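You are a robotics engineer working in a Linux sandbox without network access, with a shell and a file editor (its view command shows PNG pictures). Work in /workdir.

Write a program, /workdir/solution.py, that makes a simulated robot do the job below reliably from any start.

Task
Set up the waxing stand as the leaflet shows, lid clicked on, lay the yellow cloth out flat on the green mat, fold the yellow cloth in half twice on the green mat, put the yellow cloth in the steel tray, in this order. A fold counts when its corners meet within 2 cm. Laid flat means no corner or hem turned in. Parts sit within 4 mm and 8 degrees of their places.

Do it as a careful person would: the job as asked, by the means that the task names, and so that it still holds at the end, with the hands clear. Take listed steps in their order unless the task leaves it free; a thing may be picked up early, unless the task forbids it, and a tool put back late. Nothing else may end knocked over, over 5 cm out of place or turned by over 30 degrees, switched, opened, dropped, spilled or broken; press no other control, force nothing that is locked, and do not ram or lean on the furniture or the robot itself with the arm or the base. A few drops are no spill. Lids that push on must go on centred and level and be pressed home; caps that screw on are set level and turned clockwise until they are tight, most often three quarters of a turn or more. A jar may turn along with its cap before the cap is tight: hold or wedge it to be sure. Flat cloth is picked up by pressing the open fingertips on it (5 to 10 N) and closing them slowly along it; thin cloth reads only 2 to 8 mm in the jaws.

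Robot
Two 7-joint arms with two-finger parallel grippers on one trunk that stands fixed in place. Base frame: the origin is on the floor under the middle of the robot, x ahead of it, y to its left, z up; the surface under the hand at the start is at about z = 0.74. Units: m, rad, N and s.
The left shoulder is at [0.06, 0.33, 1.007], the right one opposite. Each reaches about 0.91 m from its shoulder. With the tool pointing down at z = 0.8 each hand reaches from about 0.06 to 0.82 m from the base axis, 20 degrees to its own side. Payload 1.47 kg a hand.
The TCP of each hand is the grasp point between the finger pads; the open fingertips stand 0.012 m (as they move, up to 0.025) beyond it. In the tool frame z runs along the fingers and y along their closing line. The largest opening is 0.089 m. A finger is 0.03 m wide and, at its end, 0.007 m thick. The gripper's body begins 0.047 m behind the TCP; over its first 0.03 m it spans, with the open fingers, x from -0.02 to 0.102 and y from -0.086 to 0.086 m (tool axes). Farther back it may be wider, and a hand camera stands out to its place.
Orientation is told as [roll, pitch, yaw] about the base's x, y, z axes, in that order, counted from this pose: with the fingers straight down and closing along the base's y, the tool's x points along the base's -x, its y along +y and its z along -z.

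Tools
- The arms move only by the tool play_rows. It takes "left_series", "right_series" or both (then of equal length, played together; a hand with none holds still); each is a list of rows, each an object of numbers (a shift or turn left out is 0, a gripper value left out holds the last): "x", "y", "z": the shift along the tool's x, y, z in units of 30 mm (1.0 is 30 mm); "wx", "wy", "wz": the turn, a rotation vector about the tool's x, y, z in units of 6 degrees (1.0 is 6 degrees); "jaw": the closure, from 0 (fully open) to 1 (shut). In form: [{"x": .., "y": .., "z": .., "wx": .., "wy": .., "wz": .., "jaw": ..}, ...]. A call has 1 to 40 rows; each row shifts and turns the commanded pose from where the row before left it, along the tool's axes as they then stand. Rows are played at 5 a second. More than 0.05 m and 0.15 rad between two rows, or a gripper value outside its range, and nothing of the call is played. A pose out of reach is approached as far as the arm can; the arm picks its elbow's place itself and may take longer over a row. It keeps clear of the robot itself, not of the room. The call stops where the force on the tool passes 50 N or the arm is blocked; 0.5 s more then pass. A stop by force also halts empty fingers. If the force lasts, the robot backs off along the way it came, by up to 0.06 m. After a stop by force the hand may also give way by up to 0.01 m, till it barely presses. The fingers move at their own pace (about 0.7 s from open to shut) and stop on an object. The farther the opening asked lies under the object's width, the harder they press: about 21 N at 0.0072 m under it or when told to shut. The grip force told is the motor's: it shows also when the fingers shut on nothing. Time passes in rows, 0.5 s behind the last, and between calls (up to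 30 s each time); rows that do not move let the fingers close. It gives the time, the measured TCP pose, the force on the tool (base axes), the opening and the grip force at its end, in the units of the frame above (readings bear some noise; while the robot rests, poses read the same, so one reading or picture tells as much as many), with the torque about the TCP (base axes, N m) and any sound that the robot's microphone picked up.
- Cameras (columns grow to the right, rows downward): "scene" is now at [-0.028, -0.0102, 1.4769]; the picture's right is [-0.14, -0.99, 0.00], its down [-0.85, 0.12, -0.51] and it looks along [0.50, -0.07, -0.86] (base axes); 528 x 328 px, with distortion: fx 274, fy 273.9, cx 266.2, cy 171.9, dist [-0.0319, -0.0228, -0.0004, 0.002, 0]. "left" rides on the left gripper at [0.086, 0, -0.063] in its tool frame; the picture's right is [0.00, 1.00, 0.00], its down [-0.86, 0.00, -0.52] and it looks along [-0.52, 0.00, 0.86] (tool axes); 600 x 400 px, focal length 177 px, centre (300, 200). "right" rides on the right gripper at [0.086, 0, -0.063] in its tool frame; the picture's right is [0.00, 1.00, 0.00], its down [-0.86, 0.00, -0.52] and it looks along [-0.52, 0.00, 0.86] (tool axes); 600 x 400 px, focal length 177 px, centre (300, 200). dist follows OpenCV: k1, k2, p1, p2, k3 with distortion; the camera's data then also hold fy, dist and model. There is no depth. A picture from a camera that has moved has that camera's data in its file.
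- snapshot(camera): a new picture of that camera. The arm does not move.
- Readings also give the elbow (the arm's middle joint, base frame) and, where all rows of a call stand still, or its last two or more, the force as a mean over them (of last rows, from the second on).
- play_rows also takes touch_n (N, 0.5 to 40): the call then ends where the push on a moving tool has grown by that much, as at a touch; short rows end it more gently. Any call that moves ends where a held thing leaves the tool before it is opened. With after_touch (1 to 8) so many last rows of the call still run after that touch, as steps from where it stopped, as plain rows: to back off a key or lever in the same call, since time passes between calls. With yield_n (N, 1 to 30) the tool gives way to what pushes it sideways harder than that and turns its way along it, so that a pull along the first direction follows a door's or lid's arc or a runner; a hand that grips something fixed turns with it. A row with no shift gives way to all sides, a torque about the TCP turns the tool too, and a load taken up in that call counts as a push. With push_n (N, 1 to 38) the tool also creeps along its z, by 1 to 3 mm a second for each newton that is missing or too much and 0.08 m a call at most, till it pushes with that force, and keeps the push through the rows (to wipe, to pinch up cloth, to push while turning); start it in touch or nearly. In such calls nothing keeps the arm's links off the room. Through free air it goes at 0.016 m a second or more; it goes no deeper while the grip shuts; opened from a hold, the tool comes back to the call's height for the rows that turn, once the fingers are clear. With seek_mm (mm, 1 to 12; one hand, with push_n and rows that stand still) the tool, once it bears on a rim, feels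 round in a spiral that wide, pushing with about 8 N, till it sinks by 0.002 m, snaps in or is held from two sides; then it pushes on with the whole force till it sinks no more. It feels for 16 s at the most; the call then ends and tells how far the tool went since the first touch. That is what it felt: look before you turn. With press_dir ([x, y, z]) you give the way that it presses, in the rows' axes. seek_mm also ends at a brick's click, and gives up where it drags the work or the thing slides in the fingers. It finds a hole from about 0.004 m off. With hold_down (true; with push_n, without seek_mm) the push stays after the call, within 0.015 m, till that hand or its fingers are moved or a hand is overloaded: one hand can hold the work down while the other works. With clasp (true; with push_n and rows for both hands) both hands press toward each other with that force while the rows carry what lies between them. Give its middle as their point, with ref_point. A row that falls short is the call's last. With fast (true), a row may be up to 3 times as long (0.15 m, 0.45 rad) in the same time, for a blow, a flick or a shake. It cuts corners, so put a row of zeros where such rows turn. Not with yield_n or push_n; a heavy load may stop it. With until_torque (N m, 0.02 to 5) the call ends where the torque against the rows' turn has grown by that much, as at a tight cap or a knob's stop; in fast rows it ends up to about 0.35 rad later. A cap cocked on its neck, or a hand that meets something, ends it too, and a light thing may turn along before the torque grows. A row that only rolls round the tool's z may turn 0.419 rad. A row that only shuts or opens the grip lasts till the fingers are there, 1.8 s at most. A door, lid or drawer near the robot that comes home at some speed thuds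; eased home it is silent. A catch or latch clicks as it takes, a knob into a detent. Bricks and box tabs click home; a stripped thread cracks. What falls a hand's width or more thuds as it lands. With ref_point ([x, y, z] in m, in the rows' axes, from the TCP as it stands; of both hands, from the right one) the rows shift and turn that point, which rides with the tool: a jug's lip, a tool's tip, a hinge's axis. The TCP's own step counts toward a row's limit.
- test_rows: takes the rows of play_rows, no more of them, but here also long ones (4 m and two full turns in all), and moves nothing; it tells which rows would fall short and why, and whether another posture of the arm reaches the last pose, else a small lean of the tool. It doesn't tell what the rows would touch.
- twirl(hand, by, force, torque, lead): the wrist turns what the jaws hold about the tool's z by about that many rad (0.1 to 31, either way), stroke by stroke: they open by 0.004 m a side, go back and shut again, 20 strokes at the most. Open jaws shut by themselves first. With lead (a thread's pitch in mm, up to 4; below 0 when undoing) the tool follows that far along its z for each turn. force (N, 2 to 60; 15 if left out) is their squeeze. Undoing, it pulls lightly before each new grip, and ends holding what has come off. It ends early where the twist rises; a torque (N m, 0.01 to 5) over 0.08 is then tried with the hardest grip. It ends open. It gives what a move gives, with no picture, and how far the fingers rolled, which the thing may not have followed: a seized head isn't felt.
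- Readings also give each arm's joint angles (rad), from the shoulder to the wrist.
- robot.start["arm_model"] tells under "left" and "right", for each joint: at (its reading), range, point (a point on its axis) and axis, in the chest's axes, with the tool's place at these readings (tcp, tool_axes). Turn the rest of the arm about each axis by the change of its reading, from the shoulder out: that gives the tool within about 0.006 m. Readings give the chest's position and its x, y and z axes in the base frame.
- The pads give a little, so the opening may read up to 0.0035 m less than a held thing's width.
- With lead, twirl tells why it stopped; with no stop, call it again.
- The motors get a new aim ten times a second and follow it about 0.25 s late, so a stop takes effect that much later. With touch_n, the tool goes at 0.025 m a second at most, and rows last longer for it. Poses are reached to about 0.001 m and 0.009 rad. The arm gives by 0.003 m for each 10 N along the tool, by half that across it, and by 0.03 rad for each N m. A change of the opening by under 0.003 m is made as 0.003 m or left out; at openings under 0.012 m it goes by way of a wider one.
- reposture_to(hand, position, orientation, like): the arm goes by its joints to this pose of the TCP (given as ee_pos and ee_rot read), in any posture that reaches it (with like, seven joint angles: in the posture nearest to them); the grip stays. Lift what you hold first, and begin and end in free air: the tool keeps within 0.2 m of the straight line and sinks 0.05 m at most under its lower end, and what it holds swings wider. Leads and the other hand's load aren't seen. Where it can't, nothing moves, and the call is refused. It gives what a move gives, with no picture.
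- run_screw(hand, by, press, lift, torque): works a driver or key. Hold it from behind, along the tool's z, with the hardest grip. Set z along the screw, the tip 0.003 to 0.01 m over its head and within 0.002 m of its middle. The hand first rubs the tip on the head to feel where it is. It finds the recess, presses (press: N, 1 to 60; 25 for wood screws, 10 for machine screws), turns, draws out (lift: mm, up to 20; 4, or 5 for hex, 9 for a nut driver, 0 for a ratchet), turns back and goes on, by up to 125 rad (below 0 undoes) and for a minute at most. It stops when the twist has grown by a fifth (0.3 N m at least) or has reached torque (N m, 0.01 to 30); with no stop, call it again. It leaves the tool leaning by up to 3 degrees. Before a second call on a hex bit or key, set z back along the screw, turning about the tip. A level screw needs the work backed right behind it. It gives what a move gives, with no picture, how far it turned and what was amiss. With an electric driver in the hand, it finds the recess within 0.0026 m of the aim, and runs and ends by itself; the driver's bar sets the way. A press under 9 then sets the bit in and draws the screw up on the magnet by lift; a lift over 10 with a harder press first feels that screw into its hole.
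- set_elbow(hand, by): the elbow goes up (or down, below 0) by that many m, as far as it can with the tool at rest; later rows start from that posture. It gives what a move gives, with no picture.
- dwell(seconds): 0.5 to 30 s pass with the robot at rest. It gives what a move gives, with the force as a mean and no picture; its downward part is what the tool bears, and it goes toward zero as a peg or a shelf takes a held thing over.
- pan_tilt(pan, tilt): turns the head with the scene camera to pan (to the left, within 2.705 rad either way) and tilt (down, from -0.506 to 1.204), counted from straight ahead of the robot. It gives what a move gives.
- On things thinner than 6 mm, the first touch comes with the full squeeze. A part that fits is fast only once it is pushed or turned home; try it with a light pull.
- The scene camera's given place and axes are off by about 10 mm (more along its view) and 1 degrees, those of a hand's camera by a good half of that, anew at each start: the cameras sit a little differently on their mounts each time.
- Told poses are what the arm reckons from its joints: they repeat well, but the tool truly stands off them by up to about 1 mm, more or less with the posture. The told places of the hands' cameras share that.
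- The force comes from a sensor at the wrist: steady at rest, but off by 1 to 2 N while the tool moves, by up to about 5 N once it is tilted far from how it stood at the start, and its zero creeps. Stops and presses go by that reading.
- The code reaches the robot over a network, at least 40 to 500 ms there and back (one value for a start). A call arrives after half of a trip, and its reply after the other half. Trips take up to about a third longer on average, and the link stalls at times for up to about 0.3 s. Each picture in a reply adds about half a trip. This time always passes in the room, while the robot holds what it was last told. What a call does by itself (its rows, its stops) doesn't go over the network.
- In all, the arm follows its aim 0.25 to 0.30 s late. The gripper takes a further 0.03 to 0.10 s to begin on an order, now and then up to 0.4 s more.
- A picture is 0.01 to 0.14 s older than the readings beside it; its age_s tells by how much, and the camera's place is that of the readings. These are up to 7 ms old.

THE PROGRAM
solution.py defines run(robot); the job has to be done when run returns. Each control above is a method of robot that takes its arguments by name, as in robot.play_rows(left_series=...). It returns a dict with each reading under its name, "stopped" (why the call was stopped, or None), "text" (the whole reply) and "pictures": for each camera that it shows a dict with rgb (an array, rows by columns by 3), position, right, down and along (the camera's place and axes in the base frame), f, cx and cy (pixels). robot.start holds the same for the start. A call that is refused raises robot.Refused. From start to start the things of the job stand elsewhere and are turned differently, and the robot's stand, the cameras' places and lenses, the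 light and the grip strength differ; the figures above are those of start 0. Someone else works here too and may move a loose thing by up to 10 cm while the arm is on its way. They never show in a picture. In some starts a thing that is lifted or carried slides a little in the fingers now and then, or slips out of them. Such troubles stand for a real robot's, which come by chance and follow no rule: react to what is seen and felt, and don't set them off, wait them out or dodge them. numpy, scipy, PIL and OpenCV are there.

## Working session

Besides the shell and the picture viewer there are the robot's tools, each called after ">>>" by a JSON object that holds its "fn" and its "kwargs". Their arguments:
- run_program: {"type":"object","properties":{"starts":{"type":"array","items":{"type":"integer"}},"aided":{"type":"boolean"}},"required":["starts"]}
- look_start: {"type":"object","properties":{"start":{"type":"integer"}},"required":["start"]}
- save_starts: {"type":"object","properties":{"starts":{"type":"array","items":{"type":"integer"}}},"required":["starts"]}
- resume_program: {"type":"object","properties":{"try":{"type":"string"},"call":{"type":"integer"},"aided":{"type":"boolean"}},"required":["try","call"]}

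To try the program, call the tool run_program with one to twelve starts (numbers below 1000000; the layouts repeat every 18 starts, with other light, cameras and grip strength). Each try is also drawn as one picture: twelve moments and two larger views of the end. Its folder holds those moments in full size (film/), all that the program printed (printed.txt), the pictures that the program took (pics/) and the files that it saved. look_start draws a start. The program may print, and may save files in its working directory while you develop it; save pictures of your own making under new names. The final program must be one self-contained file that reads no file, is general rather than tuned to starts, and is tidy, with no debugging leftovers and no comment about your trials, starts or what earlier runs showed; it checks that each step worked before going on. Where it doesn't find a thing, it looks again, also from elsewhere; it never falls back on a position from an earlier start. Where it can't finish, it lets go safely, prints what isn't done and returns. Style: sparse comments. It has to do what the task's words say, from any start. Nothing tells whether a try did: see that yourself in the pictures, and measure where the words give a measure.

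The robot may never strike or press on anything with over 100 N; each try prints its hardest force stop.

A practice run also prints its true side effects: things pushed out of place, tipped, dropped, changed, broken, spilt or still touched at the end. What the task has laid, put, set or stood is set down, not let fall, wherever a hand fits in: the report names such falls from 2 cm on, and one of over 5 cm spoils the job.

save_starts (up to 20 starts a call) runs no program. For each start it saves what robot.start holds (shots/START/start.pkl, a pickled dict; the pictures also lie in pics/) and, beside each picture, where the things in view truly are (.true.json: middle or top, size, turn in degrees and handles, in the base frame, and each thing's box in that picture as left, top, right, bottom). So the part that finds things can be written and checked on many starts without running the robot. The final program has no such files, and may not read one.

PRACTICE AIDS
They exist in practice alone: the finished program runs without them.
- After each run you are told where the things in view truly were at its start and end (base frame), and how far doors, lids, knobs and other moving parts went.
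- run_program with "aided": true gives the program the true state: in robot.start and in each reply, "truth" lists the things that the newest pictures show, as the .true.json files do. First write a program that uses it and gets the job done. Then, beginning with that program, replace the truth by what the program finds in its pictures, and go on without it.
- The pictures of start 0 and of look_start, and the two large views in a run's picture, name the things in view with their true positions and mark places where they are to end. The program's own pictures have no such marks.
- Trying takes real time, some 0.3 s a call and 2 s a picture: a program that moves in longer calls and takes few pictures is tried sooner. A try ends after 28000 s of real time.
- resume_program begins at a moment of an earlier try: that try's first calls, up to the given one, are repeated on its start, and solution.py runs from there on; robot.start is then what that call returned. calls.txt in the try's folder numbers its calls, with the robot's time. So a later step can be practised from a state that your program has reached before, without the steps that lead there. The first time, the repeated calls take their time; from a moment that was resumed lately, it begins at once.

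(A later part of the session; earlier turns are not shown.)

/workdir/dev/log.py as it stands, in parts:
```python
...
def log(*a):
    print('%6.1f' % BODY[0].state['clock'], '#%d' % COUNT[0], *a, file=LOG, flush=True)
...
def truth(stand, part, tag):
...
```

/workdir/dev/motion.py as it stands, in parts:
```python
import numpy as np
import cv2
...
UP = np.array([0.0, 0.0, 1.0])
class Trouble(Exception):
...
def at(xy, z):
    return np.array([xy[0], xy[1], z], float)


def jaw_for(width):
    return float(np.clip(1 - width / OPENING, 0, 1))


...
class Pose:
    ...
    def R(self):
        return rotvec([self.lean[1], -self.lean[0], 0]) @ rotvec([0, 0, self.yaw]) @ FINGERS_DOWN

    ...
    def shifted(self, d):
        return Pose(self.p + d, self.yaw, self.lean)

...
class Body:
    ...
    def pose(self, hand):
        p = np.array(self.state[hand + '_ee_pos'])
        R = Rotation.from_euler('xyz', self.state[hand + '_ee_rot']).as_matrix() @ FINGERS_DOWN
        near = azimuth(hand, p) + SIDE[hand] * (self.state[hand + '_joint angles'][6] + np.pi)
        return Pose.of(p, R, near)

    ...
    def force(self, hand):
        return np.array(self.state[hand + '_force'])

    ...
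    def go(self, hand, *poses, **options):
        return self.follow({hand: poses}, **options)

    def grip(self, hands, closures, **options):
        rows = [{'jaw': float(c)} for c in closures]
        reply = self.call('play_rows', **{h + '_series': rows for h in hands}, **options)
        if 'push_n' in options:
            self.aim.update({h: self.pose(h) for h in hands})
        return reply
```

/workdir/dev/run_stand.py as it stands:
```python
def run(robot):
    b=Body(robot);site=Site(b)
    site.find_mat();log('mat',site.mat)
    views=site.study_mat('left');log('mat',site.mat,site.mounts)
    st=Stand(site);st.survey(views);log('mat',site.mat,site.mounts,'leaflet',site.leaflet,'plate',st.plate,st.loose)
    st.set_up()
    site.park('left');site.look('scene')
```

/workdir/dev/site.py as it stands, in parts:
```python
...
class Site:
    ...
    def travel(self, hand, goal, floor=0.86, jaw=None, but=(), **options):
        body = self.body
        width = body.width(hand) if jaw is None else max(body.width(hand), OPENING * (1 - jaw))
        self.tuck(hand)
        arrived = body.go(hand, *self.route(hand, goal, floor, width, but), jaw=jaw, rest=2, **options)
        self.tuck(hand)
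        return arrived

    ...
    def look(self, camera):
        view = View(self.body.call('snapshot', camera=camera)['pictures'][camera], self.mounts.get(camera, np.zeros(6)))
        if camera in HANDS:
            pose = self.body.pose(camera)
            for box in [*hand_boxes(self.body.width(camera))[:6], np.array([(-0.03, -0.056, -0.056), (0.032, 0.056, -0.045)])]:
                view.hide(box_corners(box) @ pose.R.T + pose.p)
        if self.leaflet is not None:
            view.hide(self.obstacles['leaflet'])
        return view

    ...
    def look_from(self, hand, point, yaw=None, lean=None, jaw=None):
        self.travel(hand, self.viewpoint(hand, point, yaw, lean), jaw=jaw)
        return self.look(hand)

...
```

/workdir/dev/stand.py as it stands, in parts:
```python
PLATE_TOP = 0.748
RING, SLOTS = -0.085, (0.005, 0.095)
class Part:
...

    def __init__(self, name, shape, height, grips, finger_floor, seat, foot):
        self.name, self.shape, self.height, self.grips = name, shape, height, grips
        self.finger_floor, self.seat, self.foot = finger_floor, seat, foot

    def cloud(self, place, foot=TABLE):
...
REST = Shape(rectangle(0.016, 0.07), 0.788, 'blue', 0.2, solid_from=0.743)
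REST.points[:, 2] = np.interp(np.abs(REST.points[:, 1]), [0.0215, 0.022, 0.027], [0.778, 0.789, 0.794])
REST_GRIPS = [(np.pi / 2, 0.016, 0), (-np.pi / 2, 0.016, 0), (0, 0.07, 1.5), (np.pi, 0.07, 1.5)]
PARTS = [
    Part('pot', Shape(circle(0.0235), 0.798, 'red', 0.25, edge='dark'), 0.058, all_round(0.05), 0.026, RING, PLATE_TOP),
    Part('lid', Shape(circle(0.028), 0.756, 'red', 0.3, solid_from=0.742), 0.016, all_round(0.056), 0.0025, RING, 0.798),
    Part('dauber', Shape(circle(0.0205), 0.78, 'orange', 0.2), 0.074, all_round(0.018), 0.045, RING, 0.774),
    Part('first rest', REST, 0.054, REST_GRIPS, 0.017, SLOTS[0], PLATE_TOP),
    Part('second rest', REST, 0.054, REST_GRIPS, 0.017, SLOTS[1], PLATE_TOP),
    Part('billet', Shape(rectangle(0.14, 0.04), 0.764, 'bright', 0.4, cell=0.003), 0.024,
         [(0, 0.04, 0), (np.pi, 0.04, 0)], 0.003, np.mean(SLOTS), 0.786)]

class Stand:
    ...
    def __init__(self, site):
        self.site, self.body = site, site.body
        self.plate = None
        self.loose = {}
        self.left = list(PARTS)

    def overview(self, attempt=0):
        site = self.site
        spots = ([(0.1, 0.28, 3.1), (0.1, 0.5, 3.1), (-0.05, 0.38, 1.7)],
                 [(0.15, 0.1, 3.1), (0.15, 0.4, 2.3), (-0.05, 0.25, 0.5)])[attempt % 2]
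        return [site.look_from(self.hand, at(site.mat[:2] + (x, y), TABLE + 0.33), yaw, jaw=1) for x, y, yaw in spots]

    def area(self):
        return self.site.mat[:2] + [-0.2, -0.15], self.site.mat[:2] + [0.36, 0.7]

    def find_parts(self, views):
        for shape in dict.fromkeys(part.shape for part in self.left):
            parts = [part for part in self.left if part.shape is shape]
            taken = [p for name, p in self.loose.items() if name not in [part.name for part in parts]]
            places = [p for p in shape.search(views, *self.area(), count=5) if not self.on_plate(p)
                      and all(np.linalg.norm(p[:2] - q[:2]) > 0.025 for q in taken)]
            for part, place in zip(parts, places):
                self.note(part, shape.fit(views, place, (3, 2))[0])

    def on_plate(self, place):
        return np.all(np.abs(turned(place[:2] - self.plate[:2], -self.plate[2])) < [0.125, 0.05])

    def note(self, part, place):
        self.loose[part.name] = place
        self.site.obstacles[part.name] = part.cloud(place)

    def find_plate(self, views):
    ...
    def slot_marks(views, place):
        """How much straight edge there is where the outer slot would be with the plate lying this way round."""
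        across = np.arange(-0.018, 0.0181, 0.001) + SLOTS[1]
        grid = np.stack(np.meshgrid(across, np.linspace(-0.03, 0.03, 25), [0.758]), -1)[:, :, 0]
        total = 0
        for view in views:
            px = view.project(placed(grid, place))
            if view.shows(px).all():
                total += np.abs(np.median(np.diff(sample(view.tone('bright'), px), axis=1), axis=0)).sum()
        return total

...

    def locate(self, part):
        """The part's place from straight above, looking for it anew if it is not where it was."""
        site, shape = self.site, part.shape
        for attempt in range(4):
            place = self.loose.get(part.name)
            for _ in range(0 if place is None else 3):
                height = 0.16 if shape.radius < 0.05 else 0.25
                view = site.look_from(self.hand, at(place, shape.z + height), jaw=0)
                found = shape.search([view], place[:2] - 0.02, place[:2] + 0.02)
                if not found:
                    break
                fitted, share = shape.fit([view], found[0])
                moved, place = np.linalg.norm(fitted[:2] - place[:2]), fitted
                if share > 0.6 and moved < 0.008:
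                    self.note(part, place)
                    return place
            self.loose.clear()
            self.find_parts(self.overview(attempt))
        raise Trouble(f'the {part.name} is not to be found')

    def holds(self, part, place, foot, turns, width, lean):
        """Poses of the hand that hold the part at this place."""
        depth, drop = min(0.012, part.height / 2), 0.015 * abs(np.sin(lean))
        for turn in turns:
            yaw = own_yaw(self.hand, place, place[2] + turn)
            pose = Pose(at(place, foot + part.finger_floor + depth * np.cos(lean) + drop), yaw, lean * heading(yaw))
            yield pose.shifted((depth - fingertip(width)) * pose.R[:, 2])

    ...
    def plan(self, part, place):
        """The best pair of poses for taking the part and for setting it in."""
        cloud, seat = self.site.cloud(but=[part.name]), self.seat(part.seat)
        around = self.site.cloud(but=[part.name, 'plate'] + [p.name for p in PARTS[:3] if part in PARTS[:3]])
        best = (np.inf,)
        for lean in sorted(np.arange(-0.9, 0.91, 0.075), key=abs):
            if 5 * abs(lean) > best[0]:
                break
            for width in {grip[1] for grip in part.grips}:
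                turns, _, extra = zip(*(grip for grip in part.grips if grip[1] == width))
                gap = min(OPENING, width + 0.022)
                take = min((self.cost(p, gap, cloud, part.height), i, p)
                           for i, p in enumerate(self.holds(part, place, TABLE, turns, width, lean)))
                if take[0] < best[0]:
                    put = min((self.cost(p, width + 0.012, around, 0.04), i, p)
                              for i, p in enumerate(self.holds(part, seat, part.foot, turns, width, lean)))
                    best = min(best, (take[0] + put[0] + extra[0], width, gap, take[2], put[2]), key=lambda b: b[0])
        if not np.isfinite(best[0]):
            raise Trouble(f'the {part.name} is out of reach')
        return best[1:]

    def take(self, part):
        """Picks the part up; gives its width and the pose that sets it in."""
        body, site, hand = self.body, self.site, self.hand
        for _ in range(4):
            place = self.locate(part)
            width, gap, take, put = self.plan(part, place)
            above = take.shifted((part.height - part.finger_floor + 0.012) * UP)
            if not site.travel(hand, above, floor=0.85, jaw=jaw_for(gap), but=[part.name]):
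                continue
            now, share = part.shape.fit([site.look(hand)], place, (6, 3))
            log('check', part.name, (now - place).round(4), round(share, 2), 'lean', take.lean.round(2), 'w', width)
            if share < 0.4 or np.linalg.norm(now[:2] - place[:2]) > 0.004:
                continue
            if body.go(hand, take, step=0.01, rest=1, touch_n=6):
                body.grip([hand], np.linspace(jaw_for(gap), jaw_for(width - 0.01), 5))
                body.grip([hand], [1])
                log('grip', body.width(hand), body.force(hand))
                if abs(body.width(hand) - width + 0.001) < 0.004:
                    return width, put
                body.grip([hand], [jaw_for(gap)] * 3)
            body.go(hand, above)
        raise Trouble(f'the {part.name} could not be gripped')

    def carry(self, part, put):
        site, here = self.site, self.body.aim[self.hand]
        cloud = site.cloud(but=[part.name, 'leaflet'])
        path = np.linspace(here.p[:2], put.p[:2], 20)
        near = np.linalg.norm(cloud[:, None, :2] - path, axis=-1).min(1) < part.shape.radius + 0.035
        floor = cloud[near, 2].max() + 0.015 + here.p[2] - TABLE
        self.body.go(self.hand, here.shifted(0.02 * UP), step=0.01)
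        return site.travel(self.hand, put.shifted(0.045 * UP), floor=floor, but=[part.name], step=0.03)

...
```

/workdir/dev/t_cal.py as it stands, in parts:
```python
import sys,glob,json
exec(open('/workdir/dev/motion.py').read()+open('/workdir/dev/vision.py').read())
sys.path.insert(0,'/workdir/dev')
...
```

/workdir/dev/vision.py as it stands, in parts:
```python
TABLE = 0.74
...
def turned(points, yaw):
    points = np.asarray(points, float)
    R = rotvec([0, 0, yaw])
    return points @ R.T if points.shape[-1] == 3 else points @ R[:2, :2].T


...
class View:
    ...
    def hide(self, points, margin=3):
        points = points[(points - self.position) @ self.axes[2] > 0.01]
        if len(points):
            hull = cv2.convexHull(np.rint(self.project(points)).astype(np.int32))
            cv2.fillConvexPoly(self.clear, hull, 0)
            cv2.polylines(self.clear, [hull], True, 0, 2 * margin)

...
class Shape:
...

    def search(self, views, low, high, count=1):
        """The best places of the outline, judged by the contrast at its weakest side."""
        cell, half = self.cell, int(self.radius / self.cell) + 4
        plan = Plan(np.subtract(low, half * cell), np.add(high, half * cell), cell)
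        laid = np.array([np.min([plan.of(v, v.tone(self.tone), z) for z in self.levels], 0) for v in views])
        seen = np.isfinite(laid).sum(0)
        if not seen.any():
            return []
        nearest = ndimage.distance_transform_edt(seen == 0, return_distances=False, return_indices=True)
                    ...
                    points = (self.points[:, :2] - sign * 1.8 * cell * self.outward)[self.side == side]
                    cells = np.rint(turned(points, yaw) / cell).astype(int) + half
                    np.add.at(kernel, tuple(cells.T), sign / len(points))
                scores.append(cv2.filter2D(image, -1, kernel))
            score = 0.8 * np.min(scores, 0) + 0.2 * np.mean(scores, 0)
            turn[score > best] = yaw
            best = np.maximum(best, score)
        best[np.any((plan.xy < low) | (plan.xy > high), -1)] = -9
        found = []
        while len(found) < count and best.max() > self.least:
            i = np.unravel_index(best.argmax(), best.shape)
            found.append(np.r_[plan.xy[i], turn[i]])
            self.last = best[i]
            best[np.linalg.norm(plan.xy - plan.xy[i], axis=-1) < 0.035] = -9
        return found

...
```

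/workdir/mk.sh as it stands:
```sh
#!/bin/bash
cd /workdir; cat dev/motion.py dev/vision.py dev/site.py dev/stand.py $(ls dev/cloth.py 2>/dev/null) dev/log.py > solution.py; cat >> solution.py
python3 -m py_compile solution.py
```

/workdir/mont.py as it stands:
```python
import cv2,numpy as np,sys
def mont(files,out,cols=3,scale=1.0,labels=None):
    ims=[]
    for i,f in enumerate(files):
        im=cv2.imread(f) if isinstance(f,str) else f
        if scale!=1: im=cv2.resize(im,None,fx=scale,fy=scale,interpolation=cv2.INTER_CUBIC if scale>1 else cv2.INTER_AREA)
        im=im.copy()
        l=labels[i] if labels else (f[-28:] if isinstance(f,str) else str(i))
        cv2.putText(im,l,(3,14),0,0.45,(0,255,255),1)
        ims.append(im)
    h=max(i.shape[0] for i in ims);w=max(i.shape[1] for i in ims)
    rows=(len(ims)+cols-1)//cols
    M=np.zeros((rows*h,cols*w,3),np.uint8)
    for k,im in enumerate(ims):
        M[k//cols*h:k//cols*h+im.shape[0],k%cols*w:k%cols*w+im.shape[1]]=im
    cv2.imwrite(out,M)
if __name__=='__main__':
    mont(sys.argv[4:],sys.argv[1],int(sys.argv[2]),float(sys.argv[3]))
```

```bash
cd /workdir; for s in 13 17; do echo == $s; grep -E ">>|check|touch|TRUE carried" runs/033_start$s/log.txt | cut -c1-150; done; grep leaflet runs/033_start17/log.txt | cut -c150-700; python3 mont.py v/a.png 3 0.8 $(ls runs/033_start17/pics/*left.png | tail -n 15 | head -6)
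```

```text
== 13
  80.7 #39 check pot [-0.0002 -0.0006 -0.0134] 0.97 lean [-0.02  0.07] w 0.05
  91.1 #45    TRUE carried pot rel tcp [ -1.6   1.2 -20.7] rel seat [-0.7  0.2] z [0.793, 0.851] tilt 0 yaw 87
  94.7 #46 touch [ 0.0005 -0.0008 -0.    ] [0.  0.5 0.7]
 102.8 #53 check lid [ 0.0002 -0.0001 -0.01  ] 1.0 lean [-0.05  0.05] w 0.056
 112.1 #59    TRUE carried lid rel tcp [ -1.3   1.5 -18.3] rel seat [-0.7  1.2] z [0.842, 0.858] tilt 0 yaw 1
 115.6 #60 touch [0.0002 0.0002 0.0017] [-0.5  0.2  0.8]
 119.9 #64    >> play_rows ['heard: snap']
 129.2 #72 check dauber [-0.0014  0.0015 -0.0051] 0.81 lean [ 0. -0.] w 0.018
 139.0 #78    TRUE carried dauber rel tcp [  0.2   0.3 -32.9] rel seat [0.3 0.2] z [0.818, 0.892] tilt 0 yaw 82
 142.6 #79 touch [ 0.0002 -0.0006  0.0001] [0.2 0.  0.2]
 153.4 #86 check first rest [-0.0005 -0.0003 -0.0012] 0.95 lean [0. 0.] w 0.016
 164.9 #92    TRUE carried first rest rel tcp [ -0.7   0.8 -14.5] rel seat [-0.7  1.2] z [0.793, 0.848] tilt 0 yaw 0
 168.0 #93 touch [0.     0.0007 0.0099] [-0.3  0.6 -0.6]
 178.0 #100 check second rest [-0.0005  0.0006  0.005 ] 0.92 lean [ 0. -0.] w 0.016
 189.2 #106    TRUE carried second rest rel tcp [ -2.    0.1 -14.5] rel seat [-2.6  0.2] z [0.792, 0.847] tilt 1 yaw -1
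 192.2 #107 touch [ 0.0012 -0.0003  0.012 ] [2.2 0.3 0.8]
 202.1 #114 check billet [0.0002 0.0002 0.0005] 1.0 lean [ 0. -0.] w 0.04
 212.7 #120    TRUE carried billet rel tcp [  0.6  -2.  -14.7] rel seat [-1.6 -1.8] z [0.831, 0.855] tilt 0 yaw 0
 216.2 #121 touch [-0.0014 -0.0004  0.0019] [0.5 0.1 0.5]
== 17
  93.6 #42 check pot [-0.0013 -0.0044  0.072 ] 0.41 lean [-0. -0.] w 0.05
 117.0 #54 check pot [0.0001 0.001  0.0069] 1.0 lean [ 0. -0.] w 0.05
 126.6 #60    TRUE carried pot rel tcp [  0.   -0.1 -21.1] rel seat [-0.6 -0.7] z [0.793, 0.851] tilt 0 yaw -5
 130.4 #61 touch [-0.0006 -0.0009  0.0014] [ 0.1 -0.2  0.4]
 139.5 #68 check lid [ 0.0002 -0.0003 -0.025 ] 1.0 lean [ 0. -0.] w 0.056
 149.0 #74    TRUE carried lid rel tcp [ -0.6  -1.5 -16.7] rel seat [-0.6 -0.7] z [0.843, 0.859] tilt 0 yaw 73
 152.6 #75 touch [0.0003 0.0006 0.0015] [ 0.3 -0.3  0.2]
 158.2 #80    >> play_rows ['heard: snap']
 168.7 #88 check dauber [ 0.0005  0.0026 -0.0078] 0.76 lean [-0. -0.] w 0.018
 179.2 #94    TRUE carried dauber rel tcp [  0.4  -0.4 -32.4] rel seat [ 0.4 -0.7] z [0.819, 0.893] tilt 0 yaw 88
 182.9 #95 touch [ 0.0004 -0.0005 -0.    ] [ 1.1 -0.3 -0.1]
 194.5 #102 check first rest [-0.0004  0.0004  0.0015] 0.99 lean [ 0.14 -0.27] w 0.016
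 205.7 #108    TRUE carried first rest rel tcp [  5.   -0.3 -19. ] rel seat [1.4 0.3] z [0.792, 0.846] tilt 0 yaw 0
 208.8 #109 touch [0.0008 0.0004 0.012 ] [-0.8 -0.4  0.1]
 [0.5696 0.2807 4.7121] {'pot': array([0.6634, 0.2008, 0.1556]), 'lid': array([0.6778, 0.3495, 0.005 ]), 'dauber': array([0.6824, 0.4259, 0.0025]), 'first rest': array([0.7955, 0.2106, 0.4811]), 'billet': array([0.7219, 0.5048, 3.1294])}
```

View /workdir/v/a.png

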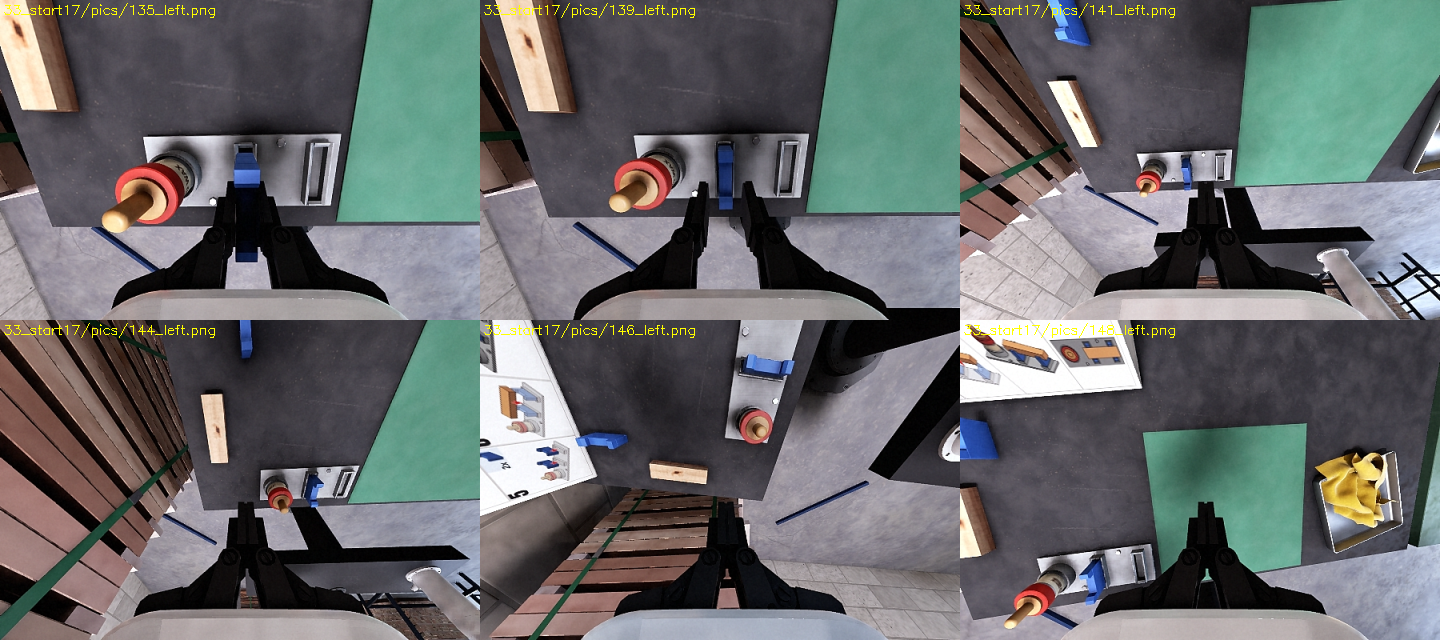

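```bash
cd /workdir; python3 - <<'E'
s=open('/workdir/dev/vision.py').read()
s=s.replace("def search(self, views, low, high, count=1):","def search(self, views, low, high, count=1, barred=None):")
s=s.replace("        found = []\n        while len(found)","        if barred:\n            best[barred(plan.xy)] = -9\n        found = []\n        while len(found)")
s=s.replace("    def search(self","""    def lifted(self, rise):
        shape = copy.copy(self)
        shape.z, shape.points, shape.levels = self.z + rise, self.points + rise * UP, [z + rise for z in self.levels]
        return shape

    def near(self, views, place, within):
        \"\"\"The outline's place if it is found close to the given one.\"\"\"
        for found in self.search(views, place[:2] - within - self.cell, place[:2] + within + self.cell):
            found, share = self.fit(views, found)
            if share > 0.55:
                return found
        return None

    def search(self""")
open('/workdir/dev/vision.py','w').write(s)
s=open('/workdir/dev/motion.py').read()
s=s.replace("import numpy as np","import copy\n\nimport numpy as np",1)
open('/workdir/dev/motion.py','w').write(s)
s=open('/workdir/dev/site.py').read()
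s=s.replace("""        if self.leaflet is not None:
            view.hide(self.obstacles['leaflet'])
""","").replace("""            for view in views:
                view.hide(self.obstacles['leaflet'])
""","")
s+='''
    def behind_leaflet(self, xy):
        if self.leaflet is None:
            return np.zeros(xy.shape[:-1], bool)
        ahead, aside = np.moveaxis(turned(xy - self.leaflet[:2], -self.leaflet[2]), -1, 0)
        return (ahead > -0.02) & (np.abs(aside) < 0.21 + 0.2 * ahead)
'''
open('/workdir/dev/site.py','w').write(s)
s=open('/workdir/dev/stand.py').read()
def sub(a,b,new):
    global s
    i=s.index(a);j=s.index(b,i) if b else len(s);s=s[:i]+new+s[j:]
sub("    def overview","    def area",'''    def overview(self, attempt=0):
        site = self.site
        spots = ([(0.12, 0.22, 1.6, 0), (0.12, 0.42, 3.1, 0.35), (-0.03, 0.38, 0.6, 0)],
                 [(0.1, 0.05, 1.0, 0), (0.18, 0.3, 3.1, 0.45), (0.05, 0.5, 4.6, 0)])[attempt % 2]
        return [site.look_from(self.hand, at(site.mat[:2] + (x, y), TABLE + 0.31), yaw, np.array([lean, 0]), jaw=1)
                for x, y, yaw, lean in spots]

''')
sub("    def find_parts","    def note(",'''    def find_parts(self, views):
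        self.loose.clear()
        for shape in dict.fromkeys(part.shape for part in reversed(self.left)):
            parts = [part for part in self.left if part.shape is shape]
            for part, place in zip(parts, shape.search(views, *self.area(), len(parts), self.taken_up)):
                self.note(part, shape.fit(views, place, (3, 2))[0])

    def taken_up(self, xy):
        """Where no further part can be standing."""
        taken = self.site.behind_leaflet(xy)
        for place, half in [(self.plate, (0.125, 0.05))] + [
                (self.loose[p.name], p.shape.outline.max(0) + 0.005) for p in self.left if p.name in self.loose]:
            taken |= np.all(np.abs(turned(xy - place[:2], -place[2])) < half, -1)
        return taken

''')
sub("    def locate","    def holds",'''    def inspect(self, shape, place, within):
        """Finds an outline from straight above, near the given place."""
        for _ in range(3):
            view = self.site.look_from(self.hand, at(place, shape.z + (0.16 if shape.radius < 0.05 else 0.25)), jaw=0)
            found = shape.near([view], place, within)
            if found is None or np.linalg.norm(found[:2] - place[:2]) < 0.008:
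                break
            place = found
        return found

    def locate(self, part):
        for attempt in range(4):
            place = self.inspect(part.shape, self.loose[part.name], 0.02) if part.name in self.loose else None
            if place is not None:
                self.note(part, place)
                return place
            self.find_parts(self.overview(attempt))
        raise Trouble(f'the {part.name} is not to be found')

''')
sub("            now, share = part.shape.fit","            if body.go(hand, take",'''            now = part.shape.near([site.look(hand)], place, 0.006)
            log('check', part.name, now is not None and (now - place).round(4), 'lean', take.lean.round(2), 'w', width)
            if now is None or np.linalg.norm(now[:2] - place[:2]) > 0.0045:
                continue
''')
s=s.replace("cloud, seat = self.site.cloud(but=[part.name]), self.seat(part.seat)","cloud, seat = self.site.cloud(but=[part.name]), self.seats.get(part.seat, self.seat(part.seat))")
s=s.replace("        self.loose = {}\n","        self.loose, self.seats = {}, {}\n")
s=s.replace("np.mean(SLOTS), 0.786)","np.mean(SLOTS), 0.788)").replace("[0.778, 0.789, 0.794]","[0.78, 0.789, 0.794]")
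sub("    def carry",None,'''    def holding(self, width):
        return abs(self.body.width(self.hand) - width + 0.001) < 0.004 and 'left the tool' not in str(self.body.state['stopped'])

    def carry(self, part, width, put):
        site, here = self.site, self.body.aim[self.hand]
        cloud = site.cloud(but=[part.name, 'leaflet'])
        path = np.linspace(here.p[:2], put.p[:2], 20)
        near = np.linalg.norm(cloud[:, None, :2] - path, axis=-1).min(1) < part.shape.radius + 0.03
        top = cloud[near, 2].max()
        self.body.go(self.hand, here.shifted(0.02 * UP), step=0.01)
        if self.holding(width):
            site.travel(self.hand, put.shifted((part.entry + 0.008) * UP), floor=top + 0.012 + here.p[2] - TABLE,
                        but=[part.name], step=0.03)
        return self.holding(width)

    def set_in(self, part, put):
        body, hand = self.body, self.hand
        body.go(hand, put.shifted(-0.005 * UP), step=0.004, touch_n=4)
        log('touch', (body.pose(hand).p - put.p).round(4), body.force(hand))
        if body.pose(hand).p[2] > put.p[2] + 0.005:
            body.grip([hand], [1] * 3, push_n=8, seek_mm=5, press_dir=[float(v) for v in -put.R[2]])
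            log('seek', (body.pose(hand).p - put.p).round(4), body.force(hand))
        if part.name == 'lid':
            start = body.aim[hand]
            for depth in np.arange(0.001, 0.012, 0.001):
                if 'snap' in body.state['text']:
                    break
                body.go(hand, start.shifted(-depth * UP), rest=1)

    def let_go(self, part, width):
        body, hand = self.body, self.hand
        body.grip([hand], [jaw_for(width + 0.012)] * 3)
        body.go(hand, body.aim[hand].shifted((part.height - part.finger_floor + 0.02) * UP), step=0.015)

    def fit(self, part):
        body, site, hand = self.body, self.site, self.hand
        width, put = self.take(part)
        site.look(hand)
        truth(self, part, 'taken')
        del self.loose[part.name], site.obstacles[part.name]
        if not self.carry(part, width, put):
            site.look(hand)
            truth(self, part, 'LOST')
            return False
        site.look(hand)
        truth(self, part, 'carried')
        put = put.shifted(at(OFFSET, 0))
        self.set_in(part, put)
        self.let_go(part, width)
        seat = self.seat(part.seat)
        site.obstacles[part.name] = part.cloud(seat, part.foot)
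        place = self.inspect(part.seated, seat, 0.006)
        log('seen', part.name, place is not None and (place - seat).round(4))
        truth(self, part, 'set')
        if place is not None and part.shape.round:
            self.seats[part.seat] = np.r_[place[:2], seat[2]]
        self.left.remove(part)
        return True

    def set_up(self):
        while self.left:
            self.fit(self.left[0])
''')
s=s.replace("finger_floor, seat, foot):","finger_floor, seat, foot, entry):").replace("        self.finger_floor, self.seat, self.foot = finger_floor, seat, foot\n","        self.finger_floor, self.seat, self.foot, self.entry = finger_floor, seat, foot, entry\n        self.seated = shape.lifted(foot - TABLE)\n")
s=s.replace("RING, PLATE_TOP),","RING, PLATE_TOP, 0.03),").replace("RING, 0.798),","RING, 0.798, 0.018),").replace("RING, 0.774),","RING, 0.774, 0.048),").replace("], PLATE_TOP),","], PLATE_TOP, 0.022),").replace("0.788)]","0.788, 0.022)]")
open('/workdir/dev/stand.py','w').write(s)
E
(echo "OFFSET=np.zeros(2)"; cat dev/run_stand.py) | ./mk.sh
```

```text
(no output)
```

>>> {"fn": "run_program", "kwargs": {"starts": [17,1,12,15,22,38], "aided": true}}

```text
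start 17: the program ran to its end; ended at 248 s after 130 calls; force stops 0; side effects: none; picture: runs/034_start17/film.png
truly, at the start (base frame, m): wax pot middle [0.663, 0.2, 0.769], turned -87.0 degrees; felt dauber middle [0.683, 0.424, 0.777], turned 177.0 degrees; billet rest middle [0.796, 0.21, 0.767], turned 28.0 degrees; billet rest middle [0.88, 0.437, 0.767], turned -88.0 degrees; sample billet middle [0.722, 0.504, 0.752], turned 179.0 degrees; pot lid middle [0.678, 0.349, 0.748], turned 13.0 degrees; yellow cloth middle [0.692, -0.397, 0.763], its own corners [[0.659, -0.37, 0.745], [0.662, -0.496, 0.774], [0.7, -0.42, 0.775], [0.769, -0.28, 0.741]], 28% lying open; green mat top [0.685, -0.055, 0.743], turned -90.0 degrees; wax tray top [0.663, -0.405, 0.744], turned -74.0 degrees
truly, at the end (base frame, m): wax pot middle [0.57, 0.365, 0.777], turned -87.0 degrees; felt dauber middle [0.57, 0.366, 0.811], turned -180.0 degrees; billet rest middle [0.57, 0.274, 0.775], turned 90.0 degrees; billet rest middle [0.57, 0.185, 0.775], turned -90.0 degrees; sample billet middle [0.569, 0.224, 0.8], turned -90.0 degrees; pot lid middle [0.57, 0.365, 0.806], turned 74.0 degrees; yellow cloth middle [0.692, -0.397, 0.763], its own corners [[0.659, -0.37, 0.745], [0.662, -0.496, 0.774], [0.7, -0.42, 0.775], [0.769, -0.28, 0.741]], 28% lying open; green mat top [0.685, -0.055, 0.743], turned -90.0 degrees; wax tray top [0.663, -0.405, 0.744], turned -74.0 degrees

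start 1: the program ran to its end; ended at 293 s after 134 calls; force stops 0; side effects: none; picture: runs/034_start1/film.png
truly, at the start (base frame, m): wax pot middle [0.611, 0.297, 0.769], turned 100.0 degrees; felt dauber middle [0.787, 0.364, 0.777], turned -57.0 degrees; billet rest middle [0.67, 0.366, 0.767], turned 3.0 degrees; billet rest middle [0.548, 0.354, 0.767], turned 21.0 degrees; sample billet middle [0.752, 0.532, 0.752], turned 158.0 degrees; pot lid middle [0.632, 0.469, 0.748], turned 85.0 degrees; yellow cloth middle [0.579, -0.31, 0.763], its own corners [[0.543, -0.287, 0.745], [0.561, -0.412, 0.774], [0.59, -0.331, 0.774], [0.642, -0.185, 0.741]], 28% lying open; green mat top [0.585, 0.045, 0.743], turned -90.0 degrees; steel tray middle [0.551, -0.322, 0.752], turned -67.0 degrees
truly, at the end (base frame, m): wax pot middle [0.469, 0.464, 0.777], turned 111.0 degrees; felt dauber middle [0.469, 0.463, 0.811], turned -60.0 degrees; billet rest middle [0.47, 0.284, 0.775], turned 90.0 degrees; billet rest middle [0.469, 0.374, 0.775], turned 90.0 degrees; sample billet middle [0.469, 0.328, 0.8], turned -90.0 degrees; pot lid middle [0.469, 0.464, 0.806], turned 104.0 degrees; yellow cloth middle [0.579, -0.31, 0.763], its own corners [[0.543, -0.287, 0.745], [0.561, -0.412, 0.774], [0.59, -0.331, 0.774], [0.642, -0.185, 0.741]], 28% lying open; green mat top [0.585, 0.045, 0.743], turned -90.0 degrees; wax tray top [0.551, -0.322, 0.744], turned -67.0 degrees; steel tray middle [0.551, -0.322, 0.752], turned -67.0 degrees

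start 12: the program ran to its end; ended at 239 s after 133 calls; force stops 0; side effects: none; picture: runs/034_start12/film.png
truly, at the start (base frame, m): wax pot middle [0.582, 0.282, 0.769], turned 9.0 degrees; felt dauber middle [0.607, 0.411, 0.777], turned -156.0 degrees; billet rest middle [0.574, 0.196, 0.767], turned 105.0 degrees; billet rest middle [0.786, 0.067, 0.767], turned 92.0 degrees; sample billet middle [0.707, 0.271, 0.752], turned -21.0 degrees; pot lid middle [0.728, 0.413, 0.748], turned -49.0 degrees; yellow cloth middle [0.616, -0.408, 0.763], its own corners [[0.575, -0.395, 0.745], [0.622, -0.512, 0.774], [0.632, -0.426, 0.775], [0.647, -0.272, 0.741]], 28% lying open; green mat top [0.535, -0.055, 0.743], turned -90.0 degrees; wax tray top [0.592, -0.426, 0.744], turned -53.0 degrees; steel tray middle [0.592, -0.426, 0.752], turned -53.0 degrees
truly, at the end (base frame, m): wax pot middle [0.42, 0.364, 0.777], turned 11.0 degrees; felt dauber middle [0.421, 0.362, 0.811], turned -156.0 degrees; billet rest middle [0.42, 0.184, 0.775], turned 90.0 degrees; billet rest middle [0.42, 0.275, 0.775], turned 90.0 degrees; sample billet middle [0.42, 0.23, 0.8], turned 90.0 degrees; pot lid middle [0.42, 0.364, 0.806], turned -47.0 degrees; yellow cloth middle [0.616, -0.408, 0.763], its own corners [[0.575, -0.395, 0.745], [0.622, -0.512, 0.774], [0.632, -0.426, 0.775], [0.647, -0.272, 0.741]], 28% lying open; green mat top [0.535, -0.055, 0.743], turned -90.0 degrees; wax tray top [0.592, -0.426, 0.744], turned -53.0 degrees; steel tray middle [0.592, -0.426, 0.752], turned -53.0 degrees

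start 15: the program ran to its end; ended at 247 s after 133 calls; force stops 0; side effects: none; picture: runs/034_start15/film.png
truly, at the start (base frame, m): wax pot middle [0.618, 0.297, 0.769], turned -79.0 degrees; felt dauber middle [0.806, 0.278, 0.777], turned -155.0 degrees; billet rest middle [0.751, 0.431, 0.767], turned -137.0 degrees; billet rest middle [0.618, 0.213, 0.767], turned -84.0 degrees; sample billet middle [0.627, 0.474, 0.752], turned 157.0 degrees; pot lid middle [0.714, 0.281, 0.748], turned 77.0 degrees; yellow cloth middle [0.678, -0.36, 0.763], its own corners [[0.659, -0.321, 0.745], [0.608, -0.437, 0.774], [0.676, -0.383, 0.774], [0.797, -0.286, 0.741]], 28% lying open; green mat top [0.635, -0.005, 0.743], turned -90.0 degrees; wax tray top [0.648, -0.355, 0.744], turned -99.0 degrees
truly, at the end (base frame, m): wax pot middle [0.521, 0.416, 0.777], turned -83.0 degrees; felt dauber middle [0.52, 0.418, 0.811], turned -156.0 degrees; billet rest middle [0.52, 0.325, 0.775], turned -89.0 degrees; billet rest middle [0.52, 0.235, 0.775], turned -90.0 degrees; sample billet middle [0.52, 0.279, 0.8], turned -90.0 degrees; pot lid middle [0.521, 0.416, 0.806], turned 46.0 degrees; yellow cloth middle [0.678, -0.36, 0.763], its own corners [[0.659, -0.321, 0.745], [0.608, -0.437, 0.774], [0.676, -0.383, 0.774], [0.797, -0.286, 0.741]], 28% lying open; green mat top [0.635, -0.005, 0.743], turned -90.0 degrees; wax tray top [0.648, -0.355, 0.744], turned -99.0 degrees; steel tray middle [0.648, -0.355, 0.752], turned -99.0 degrees

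start 22: the program ran to its end; ended at 207 s after 127 calls; force stops 0; side effects: none; picture: runs/034_start22/film.png
truly, at the start (base frame, m): wax pot middle [0.55, 0.23, 0.769], turned -114.0 degrees; felt dauber middle [0.403, 0.469, 0.777], turned 83.0 degrees; billet rest middle [0.614, 0.436, 0.767], turned 129.0 degrees; billet rest middle [0.428, 0.322, 0.767], turned 110.0 degrees; sample billet middle [0.57, 0.336, 0.752], turned -4.0 degrees; pot lid middle [0.431, 0.243, 0.748], turned -30.0 degrees; yellow cloth middle [0.407, -0.399, 0.763], its own corners [[0.386, -0.362, 0.745], [0.343, -0.481, 0.774], [0.407, -0.423, 0.774], [0.521, -0.317, 0.741]], 28% lying open; green mat top [0.435, -0.055, 0.743], turned -90.0 degrees; wax tray top [0.377, -0.396, 0.744], turned -95.0 degrees; steel tray middle [0.377, -0.396, 0.752], turned -95.0 degrees; leaflet middle [0.807, 0.193, 0.873], turned -91.0 degrees
truly, at the end (base frame, m): wax pot middle [0.32, 0.365, 0.777], turned -114.0 degrees; felt dauber middle [0.32, 0.364, 0.811], turned 88.0 degrees; billet rest middle [0.319, 0.186, 0.775], turned 90.0 degrees; billet rest middle [0.319, 0.275, 0.775], turned 90.0 degrees; sample billet middle [0.318, 0.233, 0.8], turned 90.0 degrees; pot lid middle [0.32, 0.365, 0.806], turned -15.0 degrees; yellow cloth middle [0.407, -0.399, 0.763], its own corners [[0.386, -0.362, 0.745], [0.343, -0.481, 0.774], [0.407, -0.423, 0.774], [0.521, -0.317, 0.741]], 28% lying open; green mat top [0.435, -0.055, 0.743], turned -90.0 degrees; wax tray top [0.377, -0.396, 0.744], turned -95.0 degrees; steel tray middle [0.377, -0.396, 0.752], turned -95.0 degrees

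start 38: the program ran to its end; ended at 313 s after 153 calls; force stops 0; side effects: none; picture: runs/034_start38/film.png
truly, at the start (base frame, m): wax pot middle [0.701, 0.365, 0.769], turned 83.0 degrees; felt dauber middle [0.529, 0.352, 0.777], turned 49.0 degrees; billet rest middle [0.607, 0.37, 0.767], turned 159.0 degrees; billet rest middle [0.496, 0.576, 0.767], turned -34.0 degrees; sample billet middle [0.61, 0.521, 0.752], turned -78.0 degrees; pot lid middle [0.716, 0.48, 0.748], turned 97.0 degrees; yellow cloth middle [0.589, -0.305, 0.763], its own corners [[0.555, -0.279, 0.745], [0.562, -0.406, 0.774], [0.598, -0.327, 0.775], [0.662, -0.186, 0.741]], 28% lying open; green mat top [0.535, 0.045, 0.743], turned -90.0 degrees; steel tray middle [0.56, -0.314, 0.752], turned -72.0 degrees
truly, at the end (base frame, m): wax pot middle [0.421, 0.466, 0.777], turned 82.0 degrees; felt dauber middle [0.421, 0.466, 0.811], turned 47.0 degrees; billet rest middle [0.42, 0.375, 0.775], turned -91.0 degrees; billet rest middle [0.421, 0.285, 0.775], turned -90.0 degrees; sample billet middle [0.42, 0.329, 0.8], turned -90.0 degrees; pot lid middle [0.421, 0.466, 0.806], turned 43.0 degrees; yellow cloth middle [0.589, -0.305, 0.763], its own corners [[0.555, -0.279, 0.745], [0.562, -0.406, 0.774], [0.598, -0.327, 0.775], [0.662, -0.186, 0.741]], 28% lying open; green mat top [0.535, 0.045, 0.743], turned -90.0 degrees; steel tray middle [0.56, -0.314, 0.752], turned -72.0 degrees
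```

```bash
cd /workdir; cat > dev/sum.py <<'E'
import sys,glob,re,numpy as np
for d in sorted(glob.glob(f'/workdir/runs/{sys.argv[1]}_start*')):
    print('==',d[-12:]);t=None
    for l in open(d+'/log.txt'):
        l=l.rstrip()
        if 'TRUE taken' in l or 'TRUE carried' in l:
            v=np.array(re.search(r'rel tcp \[(.*?)\]',l).group(1).split(),float);q=np.array([np.hypot(*v[:2]),v[2]]);tilt=int(re.search(r'tilt (\d+)',l).group(1))
            if 'taken' in l: t=q
            elif abs(q-t).max()>1.8 or tilt>1: print('SLID',t,l[:150])
        elif 'TRUE set' in l:
            v=np.array(re.search(r'rel seat \[(.*?)\]',l).group(1).split(),float)
            if np.hypot(*v)>2.5 or 'tilt 0' not in l: print(l[:150])
        elif 'touch' in l and '>>' not in l: pass
        elif 'mat [' in l or 'heard: snap' in l: pass
        elif ('check' in l or 'seen' in l) and 'False' not in l: pass
        elif 'grip' in l and '>>' not in l: pass
        else: print(l[:230])
E
python3 dev/sum.py 034
```

```text
== s/034_start1
 130.0 #56    >> play_rows ['the left tool went since the first touch: [-0.0019, 0.001, -0.0059]', 'stopped in row 3 (left hand): it sank and bears again, or is held from two sides; the commanded pose is now the measured one']
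 130.0 #56 seek [-0.0012  0.0002  0.0012] [0.  0.2 2.5]
 243.7 #111    >> play_rows ['the left tool went since the first touch: [0.0007, 0.0002, -0.0113]', 'stopped in row 3 (left hand): it sank and bears again, or is held from two sides; the commanded pose is now the measured one']
 243.7 #111 seek [0.0012 0.0001 0.0006] [0.  0.6 0.9]
== /034_start12
 139.1 #81    TRUE set dauber rel tcp [ 87.3  -2.8 -99.4] rel seat [ 1.4 -3. ] z [0.774, 0.848] tilt 0 yaw -66
 201.1 #110    >> play_rows ['the left tool went since the first touch: [-0.0009, -0.001, -0.0005]']
 201.1 #110 seek [-0.0008 -0.0016 -0.001 ] [0.  8.1 7.8]
SLID [  0.5 -13.7]  224.8 #125    TRUE carried billet rel tcp [  0.5   0.  -18. ] rel seat [0.3 0. ] z [0.812, 0.838] tilt 1 yaw 0
 232.6 #130 seen billet False
== /034_start15
 179.8 #94    >> play_rows ['the left tool went since the first touch: [-0.0012, -0.0009, -0.0114]', 'stopped in row 3 (left hand): it sank and bears again, or is held from two sides; the commanded pose is now the measured one']
 179.8 #94 seek [-0.0012 -0.0011 -0.0016] [-0.4  0.   0.8]
 239.7 #130 seen billet False
== /034_start17
SLID [  0.70710678 -14.7       ]  216.6 #122    TRUE carried billet rel tcp [ -0.7  -0.7 -20.3] rel seat [-0.7 -0.5] z [0.812, 0.836] tilt 0 yaw 0
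 236.5 #124    >> play_rows ['the left tool went since the first touch: [-0.0014, -0.0068, -0.0002]']
 236.5 #124 seek [-0.0006 -0.0065  0.0055] [1.9 1.5 6.8]
 242.1 #128 seen billet False
 242.1 #128    TRUE set billet rel tcp [  -1.7   79.6 -198.7] rel seat [-0.7 -6.5] z [0.788, 0.812] tilt 0 yaw 0
== /034_start22
 201.8 #125 seen billet False
 201.8 #125    TRUE set billet rel tcp [  -1.8   88.3 -199.4] rel seat [-1.   2.5] z [0.788, 0.812] tilt 0 yaw 0
== /034_start38
 123.3 #54    >> play_rows ['the left tool went since the first touch: [0.0009, 0.0048, -0.0013]']
 123.3 #54 seek [0.0012 0.0044 0.0063] [-0.3 -1.7  7.7]
 138.0 #66    TRUE set lid rel tcp [  88.6    3.3 -101. ] rel seat [1.5 2.1] z [0.798, 0.814] tilt 0 yaw -47
 164.7 #82    TRUE set dauber rel tcp [ 87.7   2.2 -99.3] rel seat [1.5 2.1] z [0.774, 0.848] tilt 0 yaw -43
 183.8 #92    >> play_rows ['stopped in row 11 (left hand): the held thing left the tool; the commanded pose is now the measured one']
 183.8 #93    TRUE LOST first rest rel tcp [  39.4   -1.6 -100.6] rel seat [89.6 -2.9] z [0.74, 0.794] tilt 0 yaw 31
 240.9 #112    >> play_rows ['the left tool went since the first touch: [0.0002, 0.0002, 0.0]']
 240.9 #112 seek [ 0.0013  0.0003 -0.0002] [-0.1  1.5  7.4]
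 272.6 #129    >> play_rows ['the left tool went since the first touch: [-0.0009, 0.0005, -0.0113]', 'stopped in row 3 (left hand): it sank and bears again, or is held from two sides; the commanded pose is now the measured one']
 272.6 #129 seek [-0.0008  0.0005  0.0006] [-0.6  0.3  1.6]
 308.9 #151 seen billet False
```

```bash
cd /workdir; python3 mont.py v/a.png 3 0.8 $(for s in 17 1 12 15 22 38; do ls runs/034_start$s/pics/*left.png | tail -n 1; done)
```

```text
(no output)
```

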